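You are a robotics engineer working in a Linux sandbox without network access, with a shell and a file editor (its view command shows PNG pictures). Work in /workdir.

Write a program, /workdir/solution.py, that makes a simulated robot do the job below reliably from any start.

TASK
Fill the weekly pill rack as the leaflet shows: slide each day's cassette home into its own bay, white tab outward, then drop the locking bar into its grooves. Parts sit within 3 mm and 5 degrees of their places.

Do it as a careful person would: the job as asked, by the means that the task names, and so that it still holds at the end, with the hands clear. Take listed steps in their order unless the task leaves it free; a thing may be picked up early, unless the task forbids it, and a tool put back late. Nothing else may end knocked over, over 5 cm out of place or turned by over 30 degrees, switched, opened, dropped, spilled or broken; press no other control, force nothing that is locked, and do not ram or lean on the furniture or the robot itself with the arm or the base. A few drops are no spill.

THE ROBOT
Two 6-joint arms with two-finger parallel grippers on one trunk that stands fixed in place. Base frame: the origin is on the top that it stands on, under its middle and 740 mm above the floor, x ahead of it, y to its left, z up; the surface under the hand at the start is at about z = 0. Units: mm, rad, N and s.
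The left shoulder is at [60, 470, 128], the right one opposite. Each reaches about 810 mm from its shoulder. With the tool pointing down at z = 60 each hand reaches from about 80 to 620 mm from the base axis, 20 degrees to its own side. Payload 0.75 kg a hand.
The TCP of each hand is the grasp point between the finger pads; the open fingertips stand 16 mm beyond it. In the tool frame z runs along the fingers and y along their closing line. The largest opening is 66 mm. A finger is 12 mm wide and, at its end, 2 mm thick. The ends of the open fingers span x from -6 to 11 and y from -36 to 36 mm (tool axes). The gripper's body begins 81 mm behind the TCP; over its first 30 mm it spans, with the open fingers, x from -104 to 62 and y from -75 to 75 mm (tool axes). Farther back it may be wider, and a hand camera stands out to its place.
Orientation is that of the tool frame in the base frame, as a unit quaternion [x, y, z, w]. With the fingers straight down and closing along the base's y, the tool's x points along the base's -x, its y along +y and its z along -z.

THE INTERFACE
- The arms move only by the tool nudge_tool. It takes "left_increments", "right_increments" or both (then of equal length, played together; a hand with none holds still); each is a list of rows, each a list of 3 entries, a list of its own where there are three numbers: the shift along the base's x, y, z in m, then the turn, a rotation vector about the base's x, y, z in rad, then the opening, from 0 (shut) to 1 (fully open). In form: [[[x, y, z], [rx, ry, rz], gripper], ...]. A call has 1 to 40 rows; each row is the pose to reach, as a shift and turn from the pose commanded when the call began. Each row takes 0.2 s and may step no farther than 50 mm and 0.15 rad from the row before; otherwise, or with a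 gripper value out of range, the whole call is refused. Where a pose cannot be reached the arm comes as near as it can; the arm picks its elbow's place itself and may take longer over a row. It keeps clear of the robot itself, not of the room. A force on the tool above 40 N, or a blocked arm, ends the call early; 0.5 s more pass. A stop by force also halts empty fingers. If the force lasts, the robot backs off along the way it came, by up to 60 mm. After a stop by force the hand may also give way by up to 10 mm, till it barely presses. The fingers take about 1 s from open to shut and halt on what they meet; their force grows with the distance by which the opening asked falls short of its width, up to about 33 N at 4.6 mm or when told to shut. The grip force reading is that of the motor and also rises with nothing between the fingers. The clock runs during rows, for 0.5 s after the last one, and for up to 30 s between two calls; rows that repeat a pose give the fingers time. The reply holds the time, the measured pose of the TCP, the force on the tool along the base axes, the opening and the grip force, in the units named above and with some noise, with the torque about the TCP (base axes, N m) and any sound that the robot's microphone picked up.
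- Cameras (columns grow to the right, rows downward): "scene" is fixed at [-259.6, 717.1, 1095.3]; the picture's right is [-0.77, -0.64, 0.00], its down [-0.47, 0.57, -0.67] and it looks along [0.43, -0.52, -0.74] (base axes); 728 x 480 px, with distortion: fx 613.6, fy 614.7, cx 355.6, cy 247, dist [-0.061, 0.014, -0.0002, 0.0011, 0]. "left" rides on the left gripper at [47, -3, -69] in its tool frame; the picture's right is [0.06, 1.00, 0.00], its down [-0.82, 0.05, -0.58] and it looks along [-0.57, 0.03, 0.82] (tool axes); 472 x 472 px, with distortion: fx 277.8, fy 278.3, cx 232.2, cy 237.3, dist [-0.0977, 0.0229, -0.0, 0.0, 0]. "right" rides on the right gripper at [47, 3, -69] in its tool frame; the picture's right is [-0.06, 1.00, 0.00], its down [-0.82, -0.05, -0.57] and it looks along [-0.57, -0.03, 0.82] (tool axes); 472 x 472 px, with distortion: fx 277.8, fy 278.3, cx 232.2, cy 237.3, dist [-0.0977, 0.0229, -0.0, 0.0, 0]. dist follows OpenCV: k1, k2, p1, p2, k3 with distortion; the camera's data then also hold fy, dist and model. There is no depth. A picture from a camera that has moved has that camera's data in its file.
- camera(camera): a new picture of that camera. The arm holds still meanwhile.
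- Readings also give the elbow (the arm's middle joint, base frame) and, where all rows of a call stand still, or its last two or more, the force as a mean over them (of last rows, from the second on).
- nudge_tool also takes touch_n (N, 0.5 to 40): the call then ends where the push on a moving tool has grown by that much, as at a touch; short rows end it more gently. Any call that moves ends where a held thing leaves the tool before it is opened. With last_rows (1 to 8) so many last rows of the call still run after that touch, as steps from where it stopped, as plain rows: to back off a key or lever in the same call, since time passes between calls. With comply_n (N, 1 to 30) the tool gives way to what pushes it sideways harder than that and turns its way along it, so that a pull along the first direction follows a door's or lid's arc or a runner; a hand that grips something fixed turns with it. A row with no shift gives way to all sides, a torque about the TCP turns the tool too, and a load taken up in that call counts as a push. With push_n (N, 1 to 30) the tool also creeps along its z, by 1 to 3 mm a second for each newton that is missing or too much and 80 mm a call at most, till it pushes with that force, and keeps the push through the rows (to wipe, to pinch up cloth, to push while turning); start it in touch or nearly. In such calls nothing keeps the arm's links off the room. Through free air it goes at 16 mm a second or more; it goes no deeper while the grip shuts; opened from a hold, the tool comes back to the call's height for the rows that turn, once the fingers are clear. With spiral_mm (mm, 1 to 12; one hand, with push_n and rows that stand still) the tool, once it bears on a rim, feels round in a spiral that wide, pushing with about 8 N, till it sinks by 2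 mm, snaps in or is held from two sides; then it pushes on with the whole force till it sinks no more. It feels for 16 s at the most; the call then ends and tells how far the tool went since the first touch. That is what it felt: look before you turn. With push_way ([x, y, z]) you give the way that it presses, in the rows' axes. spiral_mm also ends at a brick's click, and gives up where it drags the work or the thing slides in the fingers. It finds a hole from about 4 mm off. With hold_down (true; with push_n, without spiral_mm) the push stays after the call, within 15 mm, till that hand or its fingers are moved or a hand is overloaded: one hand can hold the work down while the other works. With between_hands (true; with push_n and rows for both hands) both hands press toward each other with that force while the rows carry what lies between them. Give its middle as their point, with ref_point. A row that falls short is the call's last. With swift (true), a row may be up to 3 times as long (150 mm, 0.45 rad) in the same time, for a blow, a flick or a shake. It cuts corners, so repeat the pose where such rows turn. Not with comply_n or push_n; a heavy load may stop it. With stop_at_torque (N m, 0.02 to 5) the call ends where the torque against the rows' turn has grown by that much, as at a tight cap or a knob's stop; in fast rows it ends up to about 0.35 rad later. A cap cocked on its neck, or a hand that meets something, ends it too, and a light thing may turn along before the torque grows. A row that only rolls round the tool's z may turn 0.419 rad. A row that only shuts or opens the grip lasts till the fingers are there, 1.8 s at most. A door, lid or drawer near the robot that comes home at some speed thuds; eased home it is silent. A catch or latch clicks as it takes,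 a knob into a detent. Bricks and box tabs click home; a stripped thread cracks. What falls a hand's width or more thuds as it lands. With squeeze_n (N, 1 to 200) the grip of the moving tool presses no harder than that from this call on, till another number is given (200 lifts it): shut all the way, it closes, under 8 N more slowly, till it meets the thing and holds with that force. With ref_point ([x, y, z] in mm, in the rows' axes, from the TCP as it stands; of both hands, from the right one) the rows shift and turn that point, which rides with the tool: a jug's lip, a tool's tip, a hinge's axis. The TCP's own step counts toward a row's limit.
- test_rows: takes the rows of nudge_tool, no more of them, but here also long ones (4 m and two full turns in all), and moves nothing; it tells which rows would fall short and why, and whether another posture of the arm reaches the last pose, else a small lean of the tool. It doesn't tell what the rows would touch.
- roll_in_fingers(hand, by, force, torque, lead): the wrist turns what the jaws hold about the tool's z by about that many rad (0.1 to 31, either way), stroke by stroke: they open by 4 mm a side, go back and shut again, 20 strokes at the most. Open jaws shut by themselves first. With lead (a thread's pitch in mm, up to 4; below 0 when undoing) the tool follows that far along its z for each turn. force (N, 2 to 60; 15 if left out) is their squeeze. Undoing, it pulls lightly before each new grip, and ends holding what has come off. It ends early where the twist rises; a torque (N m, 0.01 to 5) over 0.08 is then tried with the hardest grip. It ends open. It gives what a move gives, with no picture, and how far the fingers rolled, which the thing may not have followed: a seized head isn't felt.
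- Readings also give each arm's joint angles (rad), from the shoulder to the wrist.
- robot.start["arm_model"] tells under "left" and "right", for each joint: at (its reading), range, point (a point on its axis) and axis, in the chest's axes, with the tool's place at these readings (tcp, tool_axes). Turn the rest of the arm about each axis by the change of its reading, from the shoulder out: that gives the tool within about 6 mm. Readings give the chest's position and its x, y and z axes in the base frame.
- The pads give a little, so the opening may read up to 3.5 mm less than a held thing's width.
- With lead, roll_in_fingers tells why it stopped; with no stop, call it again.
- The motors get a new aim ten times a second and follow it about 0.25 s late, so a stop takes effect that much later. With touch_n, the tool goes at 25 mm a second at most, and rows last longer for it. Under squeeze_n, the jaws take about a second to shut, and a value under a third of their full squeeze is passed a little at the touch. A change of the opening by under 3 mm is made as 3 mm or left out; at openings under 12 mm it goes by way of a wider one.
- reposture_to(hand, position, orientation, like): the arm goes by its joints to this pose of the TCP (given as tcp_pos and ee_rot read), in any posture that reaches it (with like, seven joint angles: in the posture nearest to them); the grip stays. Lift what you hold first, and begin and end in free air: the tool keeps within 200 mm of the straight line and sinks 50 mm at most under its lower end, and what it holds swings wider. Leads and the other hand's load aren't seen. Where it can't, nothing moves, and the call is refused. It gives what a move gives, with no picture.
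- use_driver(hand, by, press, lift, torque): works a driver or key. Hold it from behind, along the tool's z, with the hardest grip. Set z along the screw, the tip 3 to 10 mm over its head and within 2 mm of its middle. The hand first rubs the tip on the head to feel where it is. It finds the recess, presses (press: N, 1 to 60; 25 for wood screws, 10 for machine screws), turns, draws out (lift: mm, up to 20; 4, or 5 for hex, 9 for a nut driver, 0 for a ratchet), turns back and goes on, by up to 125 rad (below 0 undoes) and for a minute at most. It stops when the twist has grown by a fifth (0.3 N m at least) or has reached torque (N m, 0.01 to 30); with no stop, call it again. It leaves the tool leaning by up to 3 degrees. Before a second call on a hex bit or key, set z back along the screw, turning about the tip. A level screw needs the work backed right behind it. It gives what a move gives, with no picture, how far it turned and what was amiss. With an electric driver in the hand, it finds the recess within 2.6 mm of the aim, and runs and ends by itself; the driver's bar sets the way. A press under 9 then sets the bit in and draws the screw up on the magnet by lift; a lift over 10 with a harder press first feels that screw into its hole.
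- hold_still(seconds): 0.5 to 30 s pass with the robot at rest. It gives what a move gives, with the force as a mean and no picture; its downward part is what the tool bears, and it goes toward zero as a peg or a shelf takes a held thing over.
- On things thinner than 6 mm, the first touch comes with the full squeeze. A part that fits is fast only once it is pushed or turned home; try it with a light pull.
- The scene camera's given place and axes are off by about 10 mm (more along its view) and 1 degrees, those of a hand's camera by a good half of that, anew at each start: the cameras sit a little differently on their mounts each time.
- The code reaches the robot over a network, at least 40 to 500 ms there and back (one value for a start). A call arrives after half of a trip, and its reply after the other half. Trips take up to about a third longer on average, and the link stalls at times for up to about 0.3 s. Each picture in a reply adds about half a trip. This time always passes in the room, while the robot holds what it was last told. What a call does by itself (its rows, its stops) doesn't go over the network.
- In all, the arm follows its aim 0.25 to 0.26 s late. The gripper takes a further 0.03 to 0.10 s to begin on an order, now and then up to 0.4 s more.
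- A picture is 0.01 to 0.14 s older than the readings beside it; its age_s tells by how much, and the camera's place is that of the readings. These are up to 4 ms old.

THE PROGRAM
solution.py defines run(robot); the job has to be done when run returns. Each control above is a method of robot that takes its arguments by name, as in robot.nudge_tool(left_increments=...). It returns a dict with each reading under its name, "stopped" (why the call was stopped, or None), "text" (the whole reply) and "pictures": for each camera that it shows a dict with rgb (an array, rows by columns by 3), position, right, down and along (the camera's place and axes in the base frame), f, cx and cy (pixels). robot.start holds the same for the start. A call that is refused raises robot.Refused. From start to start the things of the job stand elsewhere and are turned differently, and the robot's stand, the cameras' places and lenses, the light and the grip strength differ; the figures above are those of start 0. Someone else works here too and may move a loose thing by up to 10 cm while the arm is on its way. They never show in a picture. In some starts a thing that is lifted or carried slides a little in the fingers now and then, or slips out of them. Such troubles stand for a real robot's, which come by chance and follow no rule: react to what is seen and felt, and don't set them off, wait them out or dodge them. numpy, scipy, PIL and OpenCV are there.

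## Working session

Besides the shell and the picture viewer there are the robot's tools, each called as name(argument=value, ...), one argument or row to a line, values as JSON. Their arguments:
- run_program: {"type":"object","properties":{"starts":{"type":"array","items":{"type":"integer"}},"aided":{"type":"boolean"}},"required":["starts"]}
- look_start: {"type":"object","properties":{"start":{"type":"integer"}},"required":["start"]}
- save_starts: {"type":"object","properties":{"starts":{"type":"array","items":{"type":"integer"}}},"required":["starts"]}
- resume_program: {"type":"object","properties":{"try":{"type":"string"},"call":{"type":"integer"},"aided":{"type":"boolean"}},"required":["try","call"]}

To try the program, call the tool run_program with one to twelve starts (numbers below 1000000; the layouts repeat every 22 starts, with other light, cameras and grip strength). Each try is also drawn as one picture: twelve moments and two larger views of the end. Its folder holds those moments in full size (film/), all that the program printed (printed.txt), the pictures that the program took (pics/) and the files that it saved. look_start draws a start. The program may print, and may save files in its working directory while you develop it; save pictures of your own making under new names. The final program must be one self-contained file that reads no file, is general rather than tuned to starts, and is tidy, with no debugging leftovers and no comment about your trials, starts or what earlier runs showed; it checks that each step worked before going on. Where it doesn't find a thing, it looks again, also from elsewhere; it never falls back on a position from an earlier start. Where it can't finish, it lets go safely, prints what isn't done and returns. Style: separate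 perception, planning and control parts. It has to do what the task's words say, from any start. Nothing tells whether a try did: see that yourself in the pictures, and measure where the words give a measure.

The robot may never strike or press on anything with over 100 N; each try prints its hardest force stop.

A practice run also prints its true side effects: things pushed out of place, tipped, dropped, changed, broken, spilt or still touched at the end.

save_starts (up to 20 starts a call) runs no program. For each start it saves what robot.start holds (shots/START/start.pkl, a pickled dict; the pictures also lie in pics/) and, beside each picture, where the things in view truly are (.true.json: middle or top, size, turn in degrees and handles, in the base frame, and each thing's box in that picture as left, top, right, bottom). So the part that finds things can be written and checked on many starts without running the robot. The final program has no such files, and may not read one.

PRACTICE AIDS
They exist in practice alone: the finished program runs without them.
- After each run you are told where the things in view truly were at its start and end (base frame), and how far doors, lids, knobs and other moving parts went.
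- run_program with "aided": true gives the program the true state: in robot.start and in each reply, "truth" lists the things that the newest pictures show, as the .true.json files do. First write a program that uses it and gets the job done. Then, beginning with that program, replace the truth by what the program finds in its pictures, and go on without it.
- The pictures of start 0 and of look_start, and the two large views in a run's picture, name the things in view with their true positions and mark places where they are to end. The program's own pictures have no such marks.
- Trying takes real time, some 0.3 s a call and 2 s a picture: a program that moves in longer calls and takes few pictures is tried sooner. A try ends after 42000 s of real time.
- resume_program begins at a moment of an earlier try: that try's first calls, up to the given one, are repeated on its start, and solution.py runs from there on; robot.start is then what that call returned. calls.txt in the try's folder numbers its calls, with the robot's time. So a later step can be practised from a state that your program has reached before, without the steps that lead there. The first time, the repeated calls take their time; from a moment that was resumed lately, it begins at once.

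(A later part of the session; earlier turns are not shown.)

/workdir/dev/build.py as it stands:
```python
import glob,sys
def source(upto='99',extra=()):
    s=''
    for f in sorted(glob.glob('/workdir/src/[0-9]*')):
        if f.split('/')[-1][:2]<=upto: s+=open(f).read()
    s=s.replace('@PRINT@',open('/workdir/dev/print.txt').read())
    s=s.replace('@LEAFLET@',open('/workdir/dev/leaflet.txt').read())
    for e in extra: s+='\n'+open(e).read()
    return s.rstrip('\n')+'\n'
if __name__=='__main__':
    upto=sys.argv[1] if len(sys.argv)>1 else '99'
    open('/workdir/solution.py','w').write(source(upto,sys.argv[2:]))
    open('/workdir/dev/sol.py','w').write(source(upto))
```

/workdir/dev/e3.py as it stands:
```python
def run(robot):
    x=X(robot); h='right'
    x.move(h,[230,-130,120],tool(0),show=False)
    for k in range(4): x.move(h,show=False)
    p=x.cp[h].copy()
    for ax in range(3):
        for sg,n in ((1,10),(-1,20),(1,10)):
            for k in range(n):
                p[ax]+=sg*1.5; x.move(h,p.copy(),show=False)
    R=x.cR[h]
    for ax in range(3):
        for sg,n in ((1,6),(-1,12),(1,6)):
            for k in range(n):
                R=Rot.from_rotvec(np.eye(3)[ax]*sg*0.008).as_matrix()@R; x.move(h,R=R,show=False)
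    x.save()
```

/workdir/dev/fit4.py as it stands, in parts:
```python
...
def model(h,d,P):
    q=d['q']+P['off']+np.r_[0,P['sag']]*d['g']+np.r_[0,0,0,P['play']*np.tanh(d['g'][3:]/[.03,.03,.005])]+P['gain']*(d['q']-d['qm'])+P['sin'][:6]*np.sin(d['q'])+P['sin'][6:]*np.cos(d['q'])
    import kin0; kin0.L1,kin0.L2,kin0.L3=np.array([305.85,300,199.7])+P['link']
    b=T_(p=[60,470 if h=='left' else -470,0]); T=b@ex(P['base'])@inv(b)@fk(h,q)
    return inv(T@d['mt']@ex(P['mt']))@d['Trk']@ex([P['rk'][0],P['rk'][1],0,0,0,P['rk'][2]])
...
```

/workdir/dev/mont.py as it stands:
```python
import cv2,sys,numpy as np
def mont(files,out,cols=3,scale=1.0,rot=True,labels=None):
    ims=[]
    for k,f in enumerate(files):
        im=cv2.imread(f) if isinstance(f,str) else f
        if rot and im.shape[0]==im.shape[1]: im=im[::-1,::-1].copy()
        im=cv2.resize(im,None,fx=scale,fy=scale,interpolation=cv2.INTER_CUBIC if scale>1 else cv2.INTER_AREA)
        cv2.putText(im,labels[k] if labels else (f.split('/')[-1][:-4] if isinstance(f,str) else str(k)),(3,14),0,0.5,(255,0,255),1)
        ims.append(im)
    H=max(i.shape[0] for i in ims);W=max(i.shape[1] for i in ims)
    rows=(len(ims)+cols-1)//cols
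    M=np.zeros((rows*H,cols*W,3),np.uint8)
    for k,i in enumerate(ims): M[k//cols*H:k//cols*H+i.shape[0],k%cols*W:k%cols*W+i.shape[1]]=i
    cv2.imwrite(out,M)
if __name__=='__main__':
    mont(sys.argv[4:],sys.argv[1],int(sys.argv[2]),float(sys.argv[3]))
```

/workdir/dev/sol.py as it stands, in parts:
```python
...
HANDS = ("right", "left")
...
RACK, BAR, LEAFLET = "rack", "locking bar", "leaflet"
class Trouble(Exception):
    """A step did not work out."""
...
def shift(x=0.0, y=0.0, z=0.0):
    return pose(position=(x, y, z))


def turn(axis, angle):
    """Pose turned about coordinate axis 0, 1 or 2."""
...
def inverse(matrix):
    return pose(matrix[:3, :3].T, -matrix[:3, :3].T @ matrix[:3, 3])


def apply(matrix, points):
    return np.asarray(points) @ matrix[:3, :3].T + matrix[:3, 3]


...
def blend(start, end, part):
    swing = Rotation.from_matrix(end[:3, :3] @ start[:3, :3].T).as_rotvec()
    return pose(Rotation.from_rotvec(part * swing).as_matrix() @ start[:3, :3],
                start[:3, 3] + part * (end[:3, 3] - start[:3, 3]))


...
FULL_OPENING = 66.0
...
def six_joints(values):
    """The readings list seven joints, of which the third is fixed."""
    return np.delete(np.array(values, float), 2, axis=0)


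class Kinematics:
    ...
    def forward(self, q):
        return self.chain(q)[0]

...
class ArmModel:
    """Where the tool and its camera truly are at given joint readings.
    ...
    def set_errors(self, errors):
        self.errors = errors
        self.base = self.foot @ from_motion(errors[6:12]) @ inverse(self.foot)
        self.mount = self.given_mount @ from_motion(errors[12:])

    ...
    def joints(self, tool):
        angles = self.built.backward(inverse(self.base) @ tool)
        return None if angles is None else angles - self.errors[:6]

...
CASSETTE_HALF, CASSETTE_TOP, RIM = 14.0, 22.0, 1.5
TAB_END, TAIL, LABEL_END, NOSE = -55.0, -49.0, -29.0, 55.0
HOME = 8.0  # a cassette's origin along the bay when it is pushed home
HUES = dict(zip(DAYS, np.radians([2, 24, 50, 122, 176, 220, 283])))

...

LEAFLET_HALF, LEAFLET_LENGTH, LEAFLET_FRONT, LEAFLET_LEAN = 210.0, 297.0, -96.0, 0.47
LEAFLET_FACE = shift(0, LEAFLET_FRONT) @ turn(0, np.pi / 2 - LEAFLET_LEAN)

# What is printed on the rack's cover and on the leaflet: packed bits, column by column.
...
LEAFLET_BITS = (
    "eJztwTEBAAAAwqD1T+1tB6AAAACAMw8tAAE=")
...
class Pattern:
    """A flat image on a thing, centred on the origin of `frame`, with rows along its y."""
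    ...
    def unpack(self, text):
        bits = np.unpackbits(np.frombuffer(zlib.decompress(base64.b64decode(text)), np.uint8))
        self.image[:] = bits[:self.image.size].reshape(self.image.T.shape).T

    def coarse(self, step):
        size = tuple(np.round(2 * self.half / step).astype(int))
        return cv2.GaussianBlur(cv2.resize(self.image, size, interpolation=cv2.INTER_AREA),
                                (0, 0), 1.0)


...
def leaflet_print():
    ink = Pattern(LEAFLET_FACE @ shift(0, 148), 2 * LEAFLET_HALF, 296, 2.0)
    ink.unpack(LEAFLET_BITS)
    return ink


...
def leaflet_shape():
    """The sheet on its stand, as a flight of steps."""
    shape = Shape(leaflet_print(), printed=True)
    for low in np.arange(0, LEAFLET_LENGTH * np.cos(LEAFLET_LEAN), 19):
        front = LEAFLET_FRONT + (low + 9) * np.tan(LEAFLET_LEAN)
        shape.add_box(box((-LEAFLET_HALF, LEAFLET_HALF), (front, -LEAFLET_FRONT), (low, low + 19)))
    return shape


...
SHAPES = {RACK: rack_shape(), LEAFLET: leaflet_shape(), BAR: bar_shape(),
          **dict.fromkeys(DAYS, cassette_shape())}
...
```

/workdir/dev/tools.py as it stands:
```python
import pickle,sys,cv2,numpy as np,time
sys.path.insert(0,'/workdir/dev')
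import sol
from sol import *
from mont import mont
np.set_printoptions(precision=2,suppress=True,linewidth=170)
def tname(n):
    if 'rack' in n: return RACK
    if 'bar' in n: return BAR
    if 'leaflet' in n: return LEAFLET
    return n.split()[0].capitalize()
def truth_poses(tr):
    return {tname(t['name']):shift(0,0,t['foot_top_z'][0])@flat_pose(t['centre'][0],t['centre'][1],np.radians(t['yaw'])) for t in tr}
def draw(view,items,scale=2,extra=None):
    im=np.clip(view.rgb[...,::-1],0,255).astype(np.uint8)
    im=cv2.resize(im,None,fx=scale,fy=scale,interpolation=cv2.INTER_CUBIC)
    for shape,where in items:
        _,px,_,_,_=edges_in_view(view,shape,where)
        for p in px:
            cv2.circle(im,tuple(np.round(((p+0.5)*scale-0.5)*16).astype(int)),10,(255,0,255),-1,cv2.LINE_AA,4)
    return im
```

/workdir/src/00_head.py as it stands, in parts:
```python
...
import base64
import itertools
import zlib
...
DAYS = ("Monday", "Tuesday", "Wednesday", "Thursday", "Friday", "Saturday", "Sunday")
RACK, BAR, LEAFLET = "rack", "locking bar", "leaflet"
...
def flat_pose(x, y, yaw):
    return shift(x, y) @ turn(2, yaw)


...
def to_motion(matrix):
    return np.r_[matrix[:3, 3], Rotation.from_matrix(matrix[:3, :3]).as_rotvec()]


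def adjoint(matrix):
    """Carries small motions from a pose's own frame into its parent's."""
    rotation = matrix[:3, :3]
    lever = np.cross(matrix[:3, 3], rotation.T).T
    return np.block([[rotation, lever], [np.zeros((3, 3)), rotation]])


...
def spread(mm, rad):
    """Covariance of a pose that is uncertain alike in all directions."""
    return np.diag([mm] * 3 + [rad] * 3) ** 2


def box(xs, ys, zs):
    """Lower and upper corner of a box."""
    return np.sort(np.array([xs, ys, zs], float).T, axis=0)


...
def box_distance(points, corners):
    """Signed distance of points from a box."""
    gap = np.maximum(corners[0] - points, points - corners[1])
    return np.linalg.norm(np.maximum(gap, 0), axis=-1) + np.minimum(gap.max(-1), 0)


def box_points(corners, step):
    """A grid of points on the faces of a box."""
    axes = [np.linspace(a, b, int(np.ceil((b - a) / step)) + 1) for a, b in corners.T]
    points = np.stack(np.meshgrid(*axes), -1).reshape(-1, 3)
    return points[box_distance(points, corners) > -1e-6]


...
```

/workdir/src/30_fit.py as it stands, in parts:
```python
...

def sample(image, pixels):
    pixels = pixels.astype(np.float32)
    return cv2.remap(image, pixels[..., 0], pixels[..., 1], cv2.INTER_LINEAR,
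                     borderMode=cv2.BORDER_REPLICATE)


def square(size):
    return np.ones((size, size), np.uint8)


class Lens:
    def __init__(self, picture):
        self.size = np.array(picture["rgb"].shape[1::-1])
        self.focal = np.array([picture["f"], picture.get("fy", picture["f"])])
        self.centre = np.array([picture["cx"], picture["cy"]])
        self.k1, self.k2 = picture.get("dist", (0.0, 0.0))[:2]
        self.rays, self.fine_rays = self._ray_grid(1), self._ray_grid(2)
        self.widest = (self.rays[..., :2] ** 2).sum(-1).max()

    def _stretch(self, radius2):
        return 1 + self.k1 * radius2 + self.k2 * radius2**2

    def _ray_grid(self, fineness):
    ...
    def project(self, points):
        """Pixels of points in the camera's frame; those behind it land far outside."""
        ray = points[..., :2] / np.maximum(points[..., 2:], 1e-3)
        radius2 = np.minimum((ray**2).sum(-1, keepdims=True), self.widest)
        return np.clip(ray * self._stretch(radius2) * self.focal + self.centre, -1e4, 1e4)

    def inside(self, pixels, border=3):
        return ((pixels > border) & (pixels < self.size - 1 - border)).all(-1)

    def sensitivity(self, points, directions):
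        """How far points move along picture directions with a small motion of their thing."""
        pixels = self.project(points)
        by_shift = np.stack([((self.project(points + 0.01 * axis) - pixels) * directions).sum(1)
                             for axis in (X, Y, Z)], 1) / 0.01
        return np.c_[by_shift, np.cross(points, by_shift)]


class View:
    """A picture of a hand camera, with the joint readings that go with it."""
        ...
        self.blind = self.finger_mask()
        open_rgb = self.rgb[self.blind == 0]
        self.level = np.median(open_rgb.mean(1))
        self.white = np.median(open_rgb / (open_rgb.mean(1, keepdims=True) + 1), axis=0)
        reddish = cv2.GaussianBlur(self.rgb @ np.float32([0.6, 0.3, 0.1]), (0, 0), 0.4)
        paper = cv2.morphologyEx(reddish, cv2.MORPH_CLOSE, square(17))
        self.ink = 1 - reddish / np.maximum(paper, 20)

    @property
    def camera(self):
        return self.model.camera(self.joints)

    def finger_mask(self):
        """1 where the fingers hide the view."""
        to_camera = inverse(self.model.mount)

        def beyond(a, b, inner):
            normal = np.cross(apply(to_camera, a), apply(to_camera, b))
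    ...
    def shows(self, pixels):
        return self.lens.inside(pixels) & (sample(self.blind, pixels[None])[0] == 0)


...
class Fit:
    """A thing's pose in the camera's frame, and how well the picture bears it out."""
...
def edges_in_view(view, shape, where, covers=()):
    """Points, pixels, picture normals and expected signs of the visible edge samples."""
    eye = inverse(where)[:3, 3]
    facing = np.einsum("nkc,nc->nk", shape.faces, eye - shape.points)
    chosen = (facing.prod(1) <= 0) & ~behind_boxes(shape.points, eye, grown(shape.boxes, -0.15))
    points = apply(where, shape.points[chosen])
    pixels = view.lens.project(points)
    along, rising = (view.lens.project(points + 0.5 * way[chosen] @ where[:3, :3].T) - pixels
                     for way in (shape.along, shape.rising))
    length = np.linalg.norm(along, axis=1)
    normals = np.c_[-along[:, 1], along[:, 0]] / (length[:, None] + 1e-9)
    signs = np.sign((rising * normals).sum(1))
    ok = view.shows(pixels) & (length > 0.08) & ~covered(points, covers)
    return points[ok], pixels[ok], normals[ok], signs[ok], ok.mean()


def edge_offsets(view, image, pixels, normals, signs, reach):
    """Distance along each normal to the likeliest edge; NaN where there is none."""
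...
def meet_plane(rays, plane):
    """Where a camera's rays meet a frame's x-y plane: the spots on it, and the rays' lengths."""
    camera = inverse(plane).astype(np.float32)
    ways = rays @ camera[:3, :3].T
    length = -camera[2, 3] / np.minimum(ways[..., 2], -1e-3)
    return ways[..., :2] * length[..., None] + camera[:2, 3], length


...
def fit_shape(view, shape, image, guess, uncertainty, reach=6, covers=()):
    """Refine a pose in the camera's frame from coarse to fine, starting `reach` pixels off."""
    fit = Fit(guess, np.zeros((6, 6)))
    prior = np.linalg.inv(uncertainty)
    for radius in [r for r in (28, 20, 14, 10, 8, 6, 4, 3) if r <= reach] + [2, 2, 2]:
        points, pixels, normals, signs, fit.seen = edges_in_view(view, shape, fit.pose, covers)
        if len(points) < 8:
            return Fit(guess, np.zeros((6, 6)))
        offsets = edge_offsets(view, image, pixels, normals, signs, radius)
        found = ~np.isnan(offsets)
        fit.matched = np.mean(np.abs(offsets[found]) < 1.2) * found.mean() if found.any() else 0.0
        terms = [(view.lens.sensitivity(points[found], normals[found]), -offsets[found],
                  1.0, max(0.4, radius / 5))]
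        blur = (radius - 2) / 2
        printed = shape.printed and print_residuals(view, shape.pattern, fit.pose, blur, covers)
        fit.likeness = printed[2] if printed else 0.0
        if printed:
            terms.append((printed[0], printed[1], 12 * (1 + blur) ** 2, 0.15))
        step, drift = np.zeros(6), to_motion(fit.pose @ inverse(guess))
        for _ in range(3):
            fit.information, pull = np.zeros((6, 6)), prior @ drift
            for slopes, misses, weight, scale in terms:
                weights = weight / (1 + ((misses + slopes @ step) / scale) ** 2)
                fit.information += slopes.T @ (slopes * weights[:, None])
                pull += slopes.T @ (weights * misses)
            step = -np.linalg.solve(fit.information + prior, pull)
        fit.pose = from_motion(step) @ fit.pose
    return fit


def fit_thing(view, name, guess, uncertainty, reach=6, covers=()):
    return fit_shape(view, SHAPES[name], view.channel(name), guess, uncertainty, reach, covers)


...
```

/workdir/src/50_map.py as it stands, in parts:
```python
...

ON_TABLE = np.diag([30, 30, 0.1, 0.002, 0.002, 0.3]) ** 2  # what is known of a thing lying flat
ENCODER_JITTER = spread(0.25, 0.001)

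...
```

```bash
cd /workdir/dev && cat > t4.py <<'E'
from tools import *
from scipy.optimize import minimize
st=pickle.load(open('/workdir/shots/1/start.pkl','rb'))
L=pickle.load(open('/workdir/runs/003_start1/log.pkl','rb'))
lens=Lens(st['pictures']['right'])
M={h:ArmModel(st,h) for h in HANDS}
E=pickle.load(open('err1.pkl','rb'))
for h in M: M[h].set_errors(E[h])
T=truth_poses(L[2][3]['truth'])
G=T[RACK]@shift(-2,11.35)@inverse(T[RACK])
V=[View('right',lens,M['right'],L[i][3]['pictures']['right'],66) for i in (2,4,6,8,10)]
def rect(p,step,chan,blur=0):
    F=G@T[LEAFLET]@turn(2,p[2])@shift(0,p[0])@turn(0,np.pi/2-p[1])
    x,y=np.meshgrid(np.arange(-230,230,step)+step/2,np.arange(-20,320,step)+step/2)
    P=np.dstack([x,y,0*x]); out=[];ms=[]
    for v in V:
        px=lens.project(apply(inverse(v.camera)@F,P))
        im=sample(getattr(v,chan),px)
        out.append(cv2.GaussianBlur(im,(0,0),blur) if blur else im); ms.append(lens.inside(px)&(sample(cv2.dilate(v.blind,square(9)),px)==0))
    return np.array(out),np.array(ms)
def cost(p,b):
    o,m=rect(p*[1,.01,.01],2,'ink',b); m[:,:12]=0;m[:,-14:]=0;m[:,:,:12]=0;m[:,:,-12:]=0
    c=0
    for i in range(5):
        for j in range(i):
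            k=m[i]&m[j]
            if k.sum()>500: c-=np.corrcoef(o[i][k],o[j][k])[0,1]
    return c
p=np.array([-96,47,0.])
for b in (2,0.7):
    r=minimize(cost,p,args=(b,),method='Powell',options=dict(xtol=.02,ftol=1e-4)); p=r.x; print(p,r.fun)
o,m=rect(p*[1,.01,.01],.5,'rgb')
im=(o*m[...,None]).sum(0)/np.maximum(m.sum(0),1)[...,None]
im=im[::-1,:,::-1].astype(np.uint8).copy()
for x in (-210,210): cv2.line(im,(int((x+230)*2),0),(int((x+230)*2),700),(255,0,255))
for y in (0,297): cv2.line(im,(0,int((320-y)*2)),(1000,int((320-y)*2)),(255,0,255))
cv2.imwrite('/workdir/v/a.png',im)
o,m=rect(p*[1,.01,.01],.5,'ink')
pickle.dump((o*m).sum(0)/np.maximum(m.sum(0),1),open('leafink.pkl','wb'))
E
python t4.py
```

```text
[-104.     52.5     1.57] -8.691997687259285
[-101.98   52.33    0.45] -7.594028305886494
```

View /workdir/v/a.png

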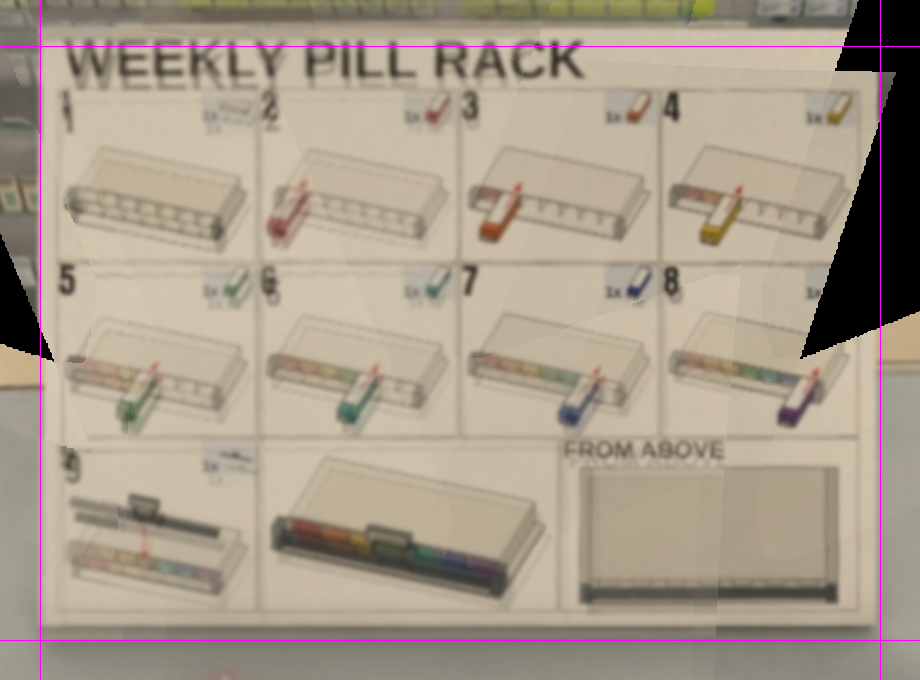

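```bash
cd /workdir/dev && python - <<'E'
s=open('t4.py').read()
s=s.replace("for i in (2,4,6,8,10)","for i in (2,4,6,8)").replace("range(5)","range(4)").replace("p=np.array([-96,47,0.])","p=np.array([-102,52.3,0.45])").replace("for b in (2,0.7)","for b in (0.7,)")
s+='''
import zlib,base64,textwrap
ink=np.nanmedian(np.where(m,o,np.nan),0); ink=np.nan_to_num(ink)
x0=int((230-210-1)*2); y0=int((20+7)*2)
k=cv2.resize(ink[y0:y0+592,x0:x0+840].astype(np.float32),(210,148),interpolation=cv2.INTER_AREA)
k[:3]=0;k[-2:]=0;k[:,:3]=0;k[:,-3:]=0
b=(k>0.33).astype(np.uint8)
n,lab,stats,_=cv2.connectedComponentsWithStats(b); b[np.isin(lab,np.where(stats[:,4]<5)[0])]=0
t=base64.b64encode(zlib.compress(np.packbits(b.T).tobytes(),9)).decode()
open('leaflet.txt','w').write('\\n'.join('    "%s"'%l for l in textwrap.wrap(t,92)))
print(len(t)); print(np.round(k[60:130].mean(0),2)[[4,5,6,53,54,55,56,103,104,105,106,153,154,155,156,203,204,205]]); r=k[:,20:190].mean(1); print([(i,round(float(v),2)) for i,v in enumerate(r) if v>.1 and i<137 and i not in range(6,40)])
'''
open('t4.py','w').write(s)
E
python t4.py 2>/dev/null; cd ..; python - <<'E'
s=open('/workdir/src/20_models.in').read()
s=s.replace('''LEAFLET_HALF, LEAFLET_LENGTH, LEAFLET_FRONT, LEAFLET_LEAN = 210.0, 297.0, -96.0, 0.47
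LEAFLET_FACE = shift(0, LEAFLET_FRONT) @ turn(0, np.pi / 2 - LEAFLET_LEAN)
''','''LEAFLET_HALF, LEAFLET_TOP, LEAFLET_FRONT, LEAFLET_LEAN = 210.0, 265.0, -98.0, np.radians(30)
''').replace('''    ink = Pattern(LEAFLET_FACE @ shift(0, 148), 2 * LEAFLET_HALF, 296, 2.0)
    ink.unpack(LEAFLET_BITS)
''','''    face = shift(0, LEAFLET_FRONT, 6) @ turn(0, np.pi / 2 - LEAFLET_LEAN) @ shift(0, 148)
    ink = Pattern(face, 2 * LEAFLET_HALF, 296, 2.0)
    ink.unpack(LEAFLET_BITS)
    for x in (-200, -100, 0, 100, 200):
        ink.image[(np.abs(ink.x - x) < 1.5) & (ink.y > -53) & (ink.y < 121)] += 0.2
    for y in (-140, -54, 34, 120):
        ink.image[(np.abs(ink.y - y) < 1.5) & (np.abs(ink.x) < 201)] += 0.2
''').replace("np.arange(0, LEAFLET_LENGTH * np.cos(LEAFLET_LEAN), 19)","np.arange(0, LEAFLET_TOP, 19)").replace("(low + 9) * np.tan","low * np.tan")
open('/workdir/src/20_models.in','w').write(s)
s=open('/workdir/src/30_fit.py').read()
s=s.replace('''        if len(points) < 8:
            return Fit(guess, np.zeros((6, 6)))
        offsets = edge_offsets(view, image, pixels, normals, signs, radius)
        found = ~np.isnan(offsets)
        fit.matched = np.mean(np.abs(offsets[found]) < 1.2) * found.mean() if found.any() else 0.0
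        terms = [(view.lens.sensitivity(points[found], normals[found]), -offsets[found],
                  1.0, max(0.4, radius / 5))]
        blur = (radius - 2) / 2
''','''        terms, blur = [], (radius - 2) / 2
        if len(points) >= 8:
            offsets = edge_offsets(view, image, pixels, normals, signs, radius)
            found = ~np.isnan(offsets)
            fit.matched = np.sum(np.abs(offsets[found]) < 1.2) / len(offsets)
            terms.append((view.lens.sensitivity(points[found], normals[found]), -offsets[found],
                          1.0, max(0.4, radius / 5)))
''').replace('''        step, drift = np.zeros(6)''','''        if not terms:
            return Fit(guess, np.zeros((6, 6)))
        step, drift = np.zeros(6)''').replace("signs[ok], ok.mean()","signs[ok], ok.sum() / max(len(ok), 1)")
s=s.replace('''def sample(image, pixels):
    pixels = pixels.astype(np.float32)
''','''def sample(image, pixels):
    if pixels.size == 0:
        return np.zeros(pixels.shape[:-1], image.dtype)
    pixels = pixels.astype(np.float32)
''')
open('/workdir/src/30_fit.py','w').write(s)
E
cat > src/40_find.py <<'E'
# ======================================================================================
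# Perception: finding a thing whose place is not known
# ======================================================================================

WORK_AREA = box((-20, 700), (-700, 700), (-1, 400))
ON_TABLE = np.diag([30, 30, 0.1, 0.002, 0.002, 0.3]) ** 2  # what is known of a thing lying flat
ROUGHLY = spread(6, 0.06)  # how well a search places a thing


class Searcher:
    """Looks for a pattern in one channel of a view, as if seen square-on in various planes."""

    MARGIN = 40  # pixels that straightening the picture adds on each side

    def __init__(self, view, camera, channel, blank, noise):
        lens, self.blank, self.noise = view.lens, float(blank), noise
        self.to_camera = inverse(camera)
        centre = lens.centre + self.MARGIN
        self.pinhole = np.c_[np.r_[np.diag(lens.focal), [[0, 0]]], np.r_[centre, 1]]
        self.straight = cv2.undistort(
            np.where(view.blind, 0, channel - self.blank).astype(np.float32),
            np.c_[self.pinhole[:, :2], np.r_[lens.centre, 1]], np.array([lens.k1, lens.k2, 0, 0]),
            None, self.pinhole) if False else None
E
cat > src/40_find.py <<'E'
# ======================================================================================
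# Perception: finding a thing whose place is not known
# ======================================================================================

WORK_AREA = box((-20, 700), (-700, 700), (-50, 400))
ON_TABLE = np.diag([30, 30, 0.1, 0.002, 0.002, 0.3]) ** 2  # what is known of a thing lying flat
ROUGHLY = spread(6, 0.06)  # how well a search places a thing


def search(view, camera, image, pattern, step, trials, reach, count):
    """The best poses of a pattern in an image that is zero where it tells nothing.

    Each trial pose is varied within the pattern's plane by up to `reach` along x and y.
    """
    straight = view.lens.straighten(np.where(view.blind, 0, image).astype(np.float32))
    template = pattern.coarse(step)
    border = np.round(np.array(reach) / step).astype(int)
    size = template.shape[::-1] + 2 * border
    from_cells = np.c_[step * X, step * Y, np.r_[(1 - size) * step / 2, 0]]
    chequer = 0.03 * (np.indices(size[::-1], np.float32).sum(0) % 2)  # keeps blanks from matching
    found = []
    for trial in trials:
        plane = inverse(camera) @ trial @ pattern.frame
        warp = view.lens.pinhole @ (plane[:3, :3] @ from_cells + np.outer(plane[:3, 3], Z))
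        flat = cv2.warpPerspective(straight, warp, tuple(size),
                                   flags=cv2.INTER_LINEAR | cv2.WARP_INVERSE_MAP)
        scores = cv2.matchTemplate(flat + chequer, template, cv2.TM_CCOEFF_NORMED)
        for _ in range(count):
            _, score, _, cell = cv2.minMaxLoc(scores)
            cv2.circle(scores, cell, 10, -1, -1)
            slide = shift(*(cell - border) * step)
            found.append((score, trial @ pattern.frame @ slide @ inverse(pattern.frame)))
    best = []
    for score, where in sorted(found, key=lambda item: -item[0]):
        if score > 0.3 and len(best) < count and box_distance(where[:3, 3], WORK_AREA) < 0:
            if all(np.linalg.norm(to_motion(inverse(other) @ where) * np.repeat([1, 100], 3)) > 25
                   for other in best):
                best.append(where)
    return best


def middle_of_view(camera):
    """A spot on the table in the middle of what a hand camera sees well."""
    ahead = camera[:2, 2] / np.linalg.norm(camera[:2, 2])
    return camera[:2, 3] + 0.6 * camera[2, 3] * ahead


def rack_guesses(view, camera):
    trials = [flat_pose(*middle_of_view(camera), yaw) for yaw in np.radians(np.arange(0, 360, 5))]
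    return search(view, camera, view.ink, SHAPES[RACK].pattern, 2.5, trials, (280, 280), 3)


def leaflet_guesses(view, camera):
    """The leaflet stands ahead of the robot and faces it."""
    trials = [flat_pose(0, camera[1, 3], yaw) @ shift(0, distance)
              for yaw in np.radians(np.arange(-120, -59, 4))
              for distance in np.arange(max(camera[0, 3] + 150, 400), 800, 12)]
    return search(view, camera, view.ink, SHAPES[LEAFLET].pattern, 4, trials, (400, 12), 2)


def bar_guesses(view, camera):
    grey = np.where(view.blind, view.level, view.grey)
    darkness = 1 - grey / np.maximum(cv2.morphologyEx(grey, cv2.MORPH_CLOSE, square(45)), 20)
    darkness *= np.ptp(view.rgb / view.white, axis=2) < 0.35 * view.grey + 5
    trials = [flat_pose(*middle_of_view(camera), yaw) for yaw in np.radians(np.arange(0, 180, 2))]
    return search(view, camera, darkness, SHAPES[BAR].pattern, 2.5, trials, (300, 300), 4)


def colour_patches(view, camera, day):
    """The patches of a day's colour in the work area: a mask, and their spots on the table."""
    spots, length = meet_plane(view.lens.rays, inverse(camera) @ shift(z=CASSETTE_TOP / 2))
    near = (spots > WORK_AREA[0, :2]).all(2) & (spots < WORK_AREA[1, :2]).all(2)
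    mask = (view.days == DAYS.index(day)) & near & (view.blind == 0)
    mask = cv2.morphologyEx(mask.astype(np.uint8), cv2.MORPH_CLOSE, square(5))
    patches = []
    for contour in cv2.findContours(mask, cv2.RETR_EXTERNAL, cv2.CHAIN_APPROX_SIMPLE)[0]:
        hull = cv2.convexHull(contour)[:, 0]
        cv2.fillConvexPoly(mask, hull, 1)
        outline = spots[hull[:, 1], hull[:, 0]]
        if len(hull) > 3 and 200 < cv2.contourArea(outline) < 12000:
            patches.append((cv2.contourArea(outline), cv2.minAreaRect(outline)[0]))
    return mask, [spot for _, spot in sorted(patches, reverse=True)[:3]]


def cassette_guesses(view, camera, day):
    mask, spots = colour_patches(view, camera, day)
    guesses = []
    for spot in spots:
        trials = [flat_pose(*spot, yaw) for yaw in np.radians(np.arange(0, 180, 6))]
        guesses += search(view, camera, mask, SHAPES[day].pattern, 2, trials, (50, 50), 1)
    about = shift(0, TAIL + NOSE) @ turn(2, np.pi)
    return guesses + [guess @ about for guess in guesses]


E
python - <<'E'
s=open('/workdir/src/30_fit.py').read()
s=s.replace('''        self.widest = (self.rays[..., :2] ** 2).sum(-1).max()
''','''        self.widest = (self.rays[..., :2] ** 2).sum(-1).max()
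        self.pinhole = np.c_[self.focal[0] * X, self.focal[1] * Y, np.r_[self.centre + 30, 1]]
        cells = np.dstack([*np.meshgrid(*map(np.arange, self.size + 60)), np.ones(self.size + 60)])
        self.bent = self.project(cells @ np.linalg.inv(self.pinhole).T).astype(np.float32)
''').replace('''    def inside(self''','''    def straighten(self, image):
        """The image as the pinhole would show it."""
        return cv2.remap(image, self.bent, None, cv2.INTER_LINEAR)

    def inside(self''')
s=s.replace('''    @property
    def camera(self):''','''    @functools.cached_property
    def days(self):
        """For each pixel, the number of the day whose colour it has, or -1."""
        hue, saturation, value = cv2.split(cv2.cvtColor(self.rgb / self.white, cv2.COLOR_RGB2HSV))
        nearest = np.cos(np.radians(hue)[..., None] - list(HUES.values())).argmax(2)
        return np.where((saturation > 0.3) & (saturation * value > 0.12 * self.level), nearest, -1)

    @property
    def camera(self):''')
open('/workdir/src/30_fit.py','w').write(s)
s=open('/workdir/src/00_head.py').read()
s=s.replace("import itertools","import functools\nimport itertools")
open('/workdir/src/00_head.py','w').write(s)
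s=open('/workdir/src/50_map.py').read()
s=s.replace("ON_TABLE = np.diag([30, 30, 0.1, 0.002, 0.002, 0.3]) ** 2  # what is known of a thing lying flat\n","")
open('/workdir/src/50_map.py','w').write(s)
E
cat > dev/t5.py <<'E'
from tools import *
import json
lens=None; rows=[]
for n in range(38):
    st=pickle.load(open(f'/workdir/shots/{n}/start.pkl','rb'))
    lens=lens or Lens(st['pictures']['right'])
    for h in HANDS:
        m=ArmModel(st,h); v=View(h,lens,m,st['pictures'][h],66)
        T=truth_poses(json.load(open(f'/workdir/shots/{n}/pics/000_{h}.true.json'))['things'])
        hsv=cv2.cvtColor(v.rgb/v.white,cv2.COLOR_RGB2HSV)
        for d in DAYS:
            if d not in T: continue
            g=inverse(v.camera)@T[d]
            c=lens.project(apply(g,[[0,0,11]]))[0]
            if not v.shows(c[None])[0] or g[2,3]>520: continue
            mask,spots=colour_patches(v,v.camera,d)
            gs=cassette_guesses(v,v.camera,d)
            fs=[fit_thing(v,d,inverse(v.camera)@q,adjoint(inverse(v.camera)@q)@ROUGHLY@adjoint(inverse(v.camera)@q).T,8) for q in gs]
            out=[]
            for f in fs:
                e=to_motion(inverse(g)@f.pose); out.append((round(f.matched,2),round(f.seen,2),int(np.hypot(*e[:2])),int(np.degrees(abs(e[5])))))
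            out.sort(reverse=True)
            hs=None
            if fs:
                f=max(fs,key=lambda f:f.matched)
                P=np.r_[box_points(box((-13,13),(-48,-30),(22,22.01)),2),box_points(box((-14,14),(-48,50),(3,18)),4)]
                k=sample(hsv,lens.project(apply(f.pose,P))[None])[0]; k=k[k[:,1]>np.percentile(k[:,1],70)]
                hs=np.median((k+[30,0,0])%[360,9,999]-[30,0,0],0)/[1,1,v.level]
            rows.append((n,h,d,int(g[2,3]),out,hs,v.white))
pickle.dump(rows,open('/tmp/rows.pkl','wb'))
for d in DAYS:
    R=[r for r in rows if r[2]==d]; good=[r for r in R if r[4] and r[4][0][2]<60 and r[4][0][3]<15 and r[4][0][0]>.6]
    H=np.array([r[5] for r in good])
    print(d,len(R),len(good),np.percentile(H,[0,50,100],axis=0).T.round(2).tolist() if good else '')
for r in rows:
    if not(r[4] and r[4][0][2]<60 and r[4][0][3]<15 and r[4][0][0]>.6): print(r[:4],[tuple(map(float,x)) for x in r[4][:2]])
E
python dev/build.py && cd dev && time python t5.py | cut -c1-150 | head -60
```

```text
[-102.96   52.26    0.5 ] -4.286793953122701
1096
[0.   0.02 0.03 0.04 0.07 0.12 0.1  0.03 0.05 0.12 0.08 0.03 0.05 0.14 0.09 0.01 0.03 0.02]
[(47, 0.12), (60, 0.11), (61, 0.13), (62, 0.15), (63, 0.15), (64, 0.14), (65, 0.12), (66, 0.1), (90, 0.1), (98, 0.1), (99, 0.11), (100, 0.1), (104, 0.1), (105, 0.1), (106, 0.1)]
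Monday 8 5 [[1.38, 2.55, 3.13], [0.49, 0.52, 0.61], [0.63, 0.84, 1.12]]
Tuesday 23 7 [[23.76, 25.88, 33.14], [0.42, 0.58, 0.73], [0.77, 1.3, 1.38]]
Wednesday 8 4 [[47.26, 47.56, 50.06], [0.55, 0.7, 0.73], [0.94, 0.96, 1.26]]
Thursday 27 11 [[120.87, 123.38, 126.17], [0.3, 0.41, 0.5], [0.53, 0.58, 1.04]]
Friday 8 5 [[179.79, 180.32, 181.2], [0.39, 0.59, 0.64], [0.4, 0.61, 1.06]]
Saturday 30 19 [[222.66, 223.6, 224.85], [0.42, 0.56, 0.63], [0.55, 0.76, 1.15]]
Sunday 14 7 [[269.6, 273.5, 276.57], [0.36, 0.45, 0.48], [0.59, 0.63, 0.71]]
(0, 'left', 'Tuesday', 447) [(0.75, 1.0, 17.0, 178.0), (0.69, 1.0, 24.0, 0.0)]
(1, 'left', 'Monday', 339) [(0.44, 0.21, 30.0, 3.0), (0.44, 0.21, 26.0, 176.0)]
(3, 'left', 'Saturday', 368) [(0.77, 1.0, 1.0, 177.0), (0.7, 1.0, 7.0, 0.0)]
(4, 'right', 'Wednesday', 258) [(0.82, 0.54, 11.0, 175.0), (0.78, 0.6, 17.0, 4.0)]
(4, 'left', 'Thursday', 469) []
(4, 'left', 'Saturday', 334) [(0.72, 1.0, 23.0, 178.0), (0.69, 1.0, 17.0, 0.0)]
(5, 'left', 'Saturday', 317) [(0.7, 0.7, 29.0, 178.0), (0.51, 0.71, 31.0, 1.0)]
(6, 'right', 'Tuesday', 237) [(0.6, 0.66, 22.0, 2.0), (0.39, 0.77, 17.0, 177.0)]
(7, 'right', 'Monday', 343) []
(7, 'left', 'Tuesday', 241) [(0.7, 0.98, 19.0, 179.0), (0.61, 1.0, 12.0, 0.0)]
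(8, 'right', 'Sunday', 317) [(0.17, 0.89, 37.0, 90.0), (0.1, 0.86, 45.0, 92.0)]
(9, 'right', 'Thursday', 236) [(0.05, 1.0, 42.0, 99.0), (0.01, 1.0, 46.0, 78.0)]
(9, 'left', 'Tuesday', 320) [(0.77, 1.0, 17.0, 176.0), (0.68, 1.0, 10.0, 4.0)]
(9, 'left', 'Thursday', 307) [(0.71, 1.0, 6.0, 178.0), (0.67, 1.0, 7.0, 3.0)]
(10, 'right', 'Tuesday', 209) []
(10, 'right', 'Thursday', 306) [(0.91, 0.2, 10.0, 178.0), (0.89, 0.2, 16.0, 1.0)]
(10, 'left', 'Tuesday', 296) [(0.77, 1.0, 18.0, 179.0), (0.72, 0.94, 12.0, 0.0)]
(10, 'left', 'Thursday', 398) [(0.13, 1.0, 54.0, 126.0), (0.07, 1.0, 44.0, 54.0)]
(11, 'right', 'Sunday', 304) [(0.59, 0.63, 24.0, 177.0), (0.36, 0.76, 25.0, 2.0)]
(11, 'left', 'Tuesday', 282) [(0.28, 0.53, 31.0, 1.0), (0.22, 0.64, 29.0, 178.0)]
(11, 'left', 'Saturday', 325) [(0.88, 1.0, 21.0, 175.0), (0.71, 1.0, 19.0, 4.0)]
(14, 'right', 'Tuesday', 256) [(0.84, 1.0, 25.0, 176.0), (0.84, 0.94, 18.0, 2.0)]
(14, 'right', 'Thursday', 313) [(0.53, 0.94, 32.0, 0.0), (0.46, 1.0, 22.0, 178.0)]
(14, 'left', 'Thursday', 313) [(0.67, 1.0, 12.0, 176.0), (0.54, 0.85, 28.0, 3.0)]
(14, 'left', 'Saturday', 273) [(0.61, 0.53, 13.0, 177.0), (0.36, 0.68, 14.0, 2.0)]
(15, 'left', 'Tuesday', 443) [(0.77, 1.0, 34.0, 178.0), (0.7, 1.0, 31.0, 2.0)]
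(16, 'right', 'Wednesday', 342) [(0.74, 0.53, 13.0, 179.0), (0.55, 0.55, 16.0, 0.0)]
(17, 'left', 'Thursday', 299) [(0.1, 0.94, 54.0, 87.0), (0.09, 0.94, 53.0, 92.0)]
(18, 'right', 'Monday', 229) [(0.31, 0.82, 41.0, 179.0), (0.29, 0.7, 45.0, 0.0)]
(18, 'right', 'Tuesday', 241) [(0.68, 0.94, 6.0, 179.0), (0.56, 0.94, 11.0, 0.0)]
(18, 'left', 'Saturday', 268) [(0.78, 0.69, 25.0, 178.0), (0.69, 0.58, 18.0, 0.0)]
(19, 'right', 'Sunday', 305) [(0.56, 0.62, 11.0, 3.0), (0.41, 0.67, 8.0, 174.0)]
(19, 'left', 'Tuesday', 251) [(0.3, 0.71, 30.0, 0.0), (0.3, 0.64, 35.0, 179.0)]
(20, 'right', 'Thursday', 256) [(0.55, 0.72, 25.0, 1.0), (0.37, 0.86, 24.0, 178.0)]
(21, 'left', 'Tuesday', 277) [(0.46, 0.65, 22.0, 178.0), (0.3, 0.74, 21.0, 1.0)]
(21, 'left', 'Thursday', 450) [(0.72, 1.0, 21.0, 179.0), (0.7, 1.0, 16.0, 2.0)]
(22, 'right', 'Wednesday', 214) [(0.56, 0.66, 11.0, 178.0), (0.44, 0.76, 7.0, 1.0)]
(23, 'right', 'Thursday', 236) [(0.68, 0.81, 21.0, 178.0), (0.54, 0.72, 19.0, 1.0)]
(23, 'left', 'Thursday', 231) [(0.54, 0.67, 12.0, 7.0), (0.38, 0.8, 16.0, 171.0)]
(23, 'left', 'Saturday', 253) [(0.83, 1.0, 7.0, 176.0), (0.76, 1.0, 16.0, 3.0)]
(25, 'right', 'Sunday', 324) [(0.52, 0.34, 8.0, 0.0), (0.52, 0.32, 13.0, 179.0)]
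(25, 'left', 'Tuesday', 278) [(0.72, 0.8, 8.0, 179.0), (0.55, 0.74, 11.0, 1.0)]
(25, 'left', 'Saturday', 441) [(0.71, 1.0, 4.0, 176.0), (0.69, 1.0, 8.0, 0.0)]
(26, 'right', 'Wednesday', 260) [(0.72, 0.9, 6.0, 177.0), (0.71, 0.94, 11.0, 2.0)]
(26, 'right', 'Saturday', 225) [(0.84, 1.0, 7.0, 177.0), (0.84, 1.0, 2.0, 2.0)]
(26, 'left', 'Thursday', 354) []
(26, 'left', 'Saturday', 220) [(0.44, 0.56, 4.0, 2.0), (0.26, 0.67, 3.0, 177.0)]
(27, 'right', 'Friday', 286) []
(28, 'right', 'Tuesday', 289) [(0.81, 0.69, 10.0, 179.0), (0.71, 0.63, 18.0, 1.0)]
(28, 'right', 'Sunday', 356) [(0.11, 0.69, 21.0, 127.0), (0.06, 0.82, 24.0, 52.0)]
(29, 'right', 'Friday', 294) [(0.76, 1.0, 11.0, 175.0), (0.69, 1.0, 19.0, 2.0)]
(32, 'right', 'Thursday', 309) [(1.0, 0.08, 25.0, 179.0), (1.0, 0.08, 19.0, 1.0)]
(32, 'left', 'Thursday', 311) [(0.09, 1.0, 40.0, 93.0), (0.06, 1.0, 40.0, 84.0)]
real	0m9.977s
user	0m9.460s
sys	0m0.357s
```

```bash
cd /workdir
sed -i 's/np.radians(\[2, 24, 50, 122, 176, 220, 283\])/np.radians([2, 26, 48, 123, 180, 224, 273])/' src/20_models.in
cat > src/70_control.py <<'E'
# ======================================================================================
# Control
# ======================================================================================

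ROW_LIMITS = np.array([36.0, 0.115])  # the longest step and turn that a row is given
REST_ROWS = 2


def eased(count):
    """Parts of a way for `count` rows, slow at both ends."""
    parts = np.arange(1, count + 1) / count
    return (parts + (1 - np.cos(np.pi * parts)) / 2) / 2


class Arm:
    """Brings a hand to true poses, although its joints stick and sag.

    Friction makes each joint trail its aim, on the side that it came from.  So the aim
    leads by that play, and by a bias that is learnt from where the joint comes to rest.
    """

    PLAY = np.array([0.0045, 0.009, 0.008, 0.003, 0.003, 0.003])
    ENCODER_STEP = 0.0015

    def __init__(self, robot, hand, model):
        self.robot, self.hand, self.model = robot, hand, model
        self._read(robot.start)
        self.aim = model.built.forward(self.joints)
        self.opening = FULL_OPENING
        self.bias, self.sense = np.zeros((2, 6))
        self.held, self.in_hand = None, None

    def _read(self, reply):
        self.joints = six_joints(reply[f"{self.hand}_joint angles"])
        self.width = reply[f"{self.hand}_grip_width"]

    @property
    def tool(self):
        return self.model.tool(self.joints)

    def _send(self, aims, **options):
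        """Play aims, given as joint angles, as rows; False if the call ended early."""
        poses = [self.aim]
        for target in aims:
            gap = np.linalg.norm(to_motion(inverse(poses[-1]) @ target).reshape(2, 3), axis=1)
            count = int(np.ceil(max(*gap / (49, 0.148), 1)))
            poses += [blend(poses[-1], target, k / count) for k in range(1, count + 1)]
        for first in range(1, len(poses), 40):
            rows = [[((p[:3, 3] - self.aim[:3, 3]) / 1000).tolist(),
                     to_motion(p @ inverse(self.aim))[3:].tolist(), self.opening / FULL_OPENING]
                    for p in poses[first:first + 40]]
            reply = self.robot.nudge_tool(**{f"{self.hand}_increments": rows}, **options)
            self._read(reply)
            if reply["stopped"] or "out of reach" in reply["text"]:
                self.aim, self.sense = self.model.built.forward(self.joints + self.bias), np.zeros(6)
                return False
            self.aim = poses[first + len(rows) - 1]
        return True

    def follow(self, path, learn=True, **options):
        """Go through tool poses, one for each row, and come to rest."""
        start, aims = self.joints, []
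        reached = start.copy()
        for tool in path:
            wanted = self.model.joints(tool)
            if wanted is None:
                raise Trouble(f"the {self.hand} arm is too short for a move")
            moves = np.abs(wanted - reached) > 0.7 * self.ENCODER_STEP
            self.sense = np.where(moves, np.sign(wanted - reached), self.sense)
            reached = np.where(moves, wanted, reached)
            aims.append(self.model.built.forward(reached + self.bias + self.sense * self.PLAY))
        done = self._send(aims + aims[-1:] * REST_ROWS, **options)
        if done and learn:
            self.bias += reached - self.joints
        return done

    def straight(self, target, step=20.0, **options):
        start = self.tool
        length, angle = np.linalg.norm(to_motion(inverse(start) @ target).reshape(2, 3), axis=1)
        count = int(np.ceil(max(length / step, angle / step * 250, 2)))
        return self.follow([blend(start, target, part) for part in eased(count)], **options)

    def grip(self, opening, **options):
        self.opening = opening
        return self._send([self.aim] * 3, **options)


E
cat > dev/rec.py <<'E'
import pickle as _pk
class Rec:
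    def __init__(s,robot):
        s.r=robot; s.start=robot.start; s.log=[('start',{},robot.start)]; s.Refused=robot.Refused; s.tag=''
    def __getattr__(s,n):
        f=getattr(s.r,n)
        def g(**kw):
            o=f(**kw); s.log.append((n,dict(kw,tag=s.tag),o)); return o
        return g
    def save(s): _pk.dump(s.log,open('log.pkl','wb'))
def tname(n):
    if 'rack' in n: return RACK
    if 'bar' in n: return BAR
    if 'leaflet' in n: return LEAFLET
    return n.split()[0].capitalize()
def truth_poses(tr):
    return {tname(t['name']):shift(0,0,t['foot_top_z'][0])@flat_pose(t['centre'][0],t['centre'][1],np.radians(t['yaw'])) for t in tr}
_dbg=open('dbg.txt','w')
def dbg(*a): print(*a,file=_dbg,flush=True)
np.set_printoptions(precision=2,suppress=True,linewidth=170)
E
python - <<'E'
import json,glob,pickle
import numpy as np
lay={}
for n in range(22):
    T={}
    for m in (n,n+22):
        for f in glob.glob(f'/workdir/shots/{m}/pics/*.true.json'):
            for t in json.load(open(f))['things']: T[t['name']]=t
    lay[n]=list(T.values())
    if len(T)!=10: print(n,len(T))
pickle.dump(lay,open('/workdir/dev/lay.pkl','wb'))
for n in (1,2,3,6,7,8): print(n,[(t['name'][:3],*map(int,t['centre'][:2]),int(t['yaw'])) for t in lay[n]])
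E
```

```text
1 [('wee', 255, -124, -96), ('mon', 444, -27, 132), ('tue', 185, 275, -53), ('wed', 173, -328, -177), ('thu', 309, 44, 88), ('fri', 288, -345, -90), ('sat', 340, 134, -145), ('sun', 456, -282, -175), ('loc', 446, 155, -102), ('lea', 624, -116, -92)]
2 [('wee', 405, -122, -98), ('mon', 161, -181, -56), ('tue', 452, 116, 5), ('wed', 249, -94, 86), ('thu', 184, -2, 65), ('fri', 310, -475, 9), ('sat', 327, 206, -176), ('sun', 246, -343, 21), ('loc', 402, 183, -92), ('lea', 608, -41, -90)]
3 [('wee', 338, -90, -88), ('mon', 455, -75, -4), ('tue', 271, 117, 88), ('wed', 181, -208, -11), ('thu', 116, -56, 101), ('fri', 271, -368, -33), ('sat', 562, 113, -157), ('sun', 430, -339, 143), ('loc', 356, 193, -90), ('lea', 623, -176, -88)]
6 [('wee', 397, -191, -80), ('mon', 292, -533, 124), ('tue', 292, 47, 31), ('wed', 177, -301, 88), ('thu', 157, -93, 85), ('fri', 231, -425, -94), ('sat', 165, 131, -59), ('sun', 371, -419, 38), ('loc', 433, 95, -74), ('lea', 617, -68, -94)]
7 [('wee', 409, -102, -98), ('mon', 463, -385, 168), ('tue', 324, 232, -38), ('wed', 225, -225, 158), ('thu', 142, -95, 124), ('fri', 372, -331, 155), ('sat', 247, 43, -119), ('sun', 235, -510, -116), ('loc', 486, 208, -81), ('lea', 619, -159, -92)]
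8 [('wee', 403, -122, -90), ('mon', 239, -89, 89), ('tue', 228, 257, 42), ('wed', 243, -210, -7), ('thu', 532, 163, 4), ('fri', 284, -361, 32), ('sat', 155, -6, 67), ('sun', 379, -378, 14), ('loc', 345, 202, -67), ('lea', 609, -177, -89)]
```

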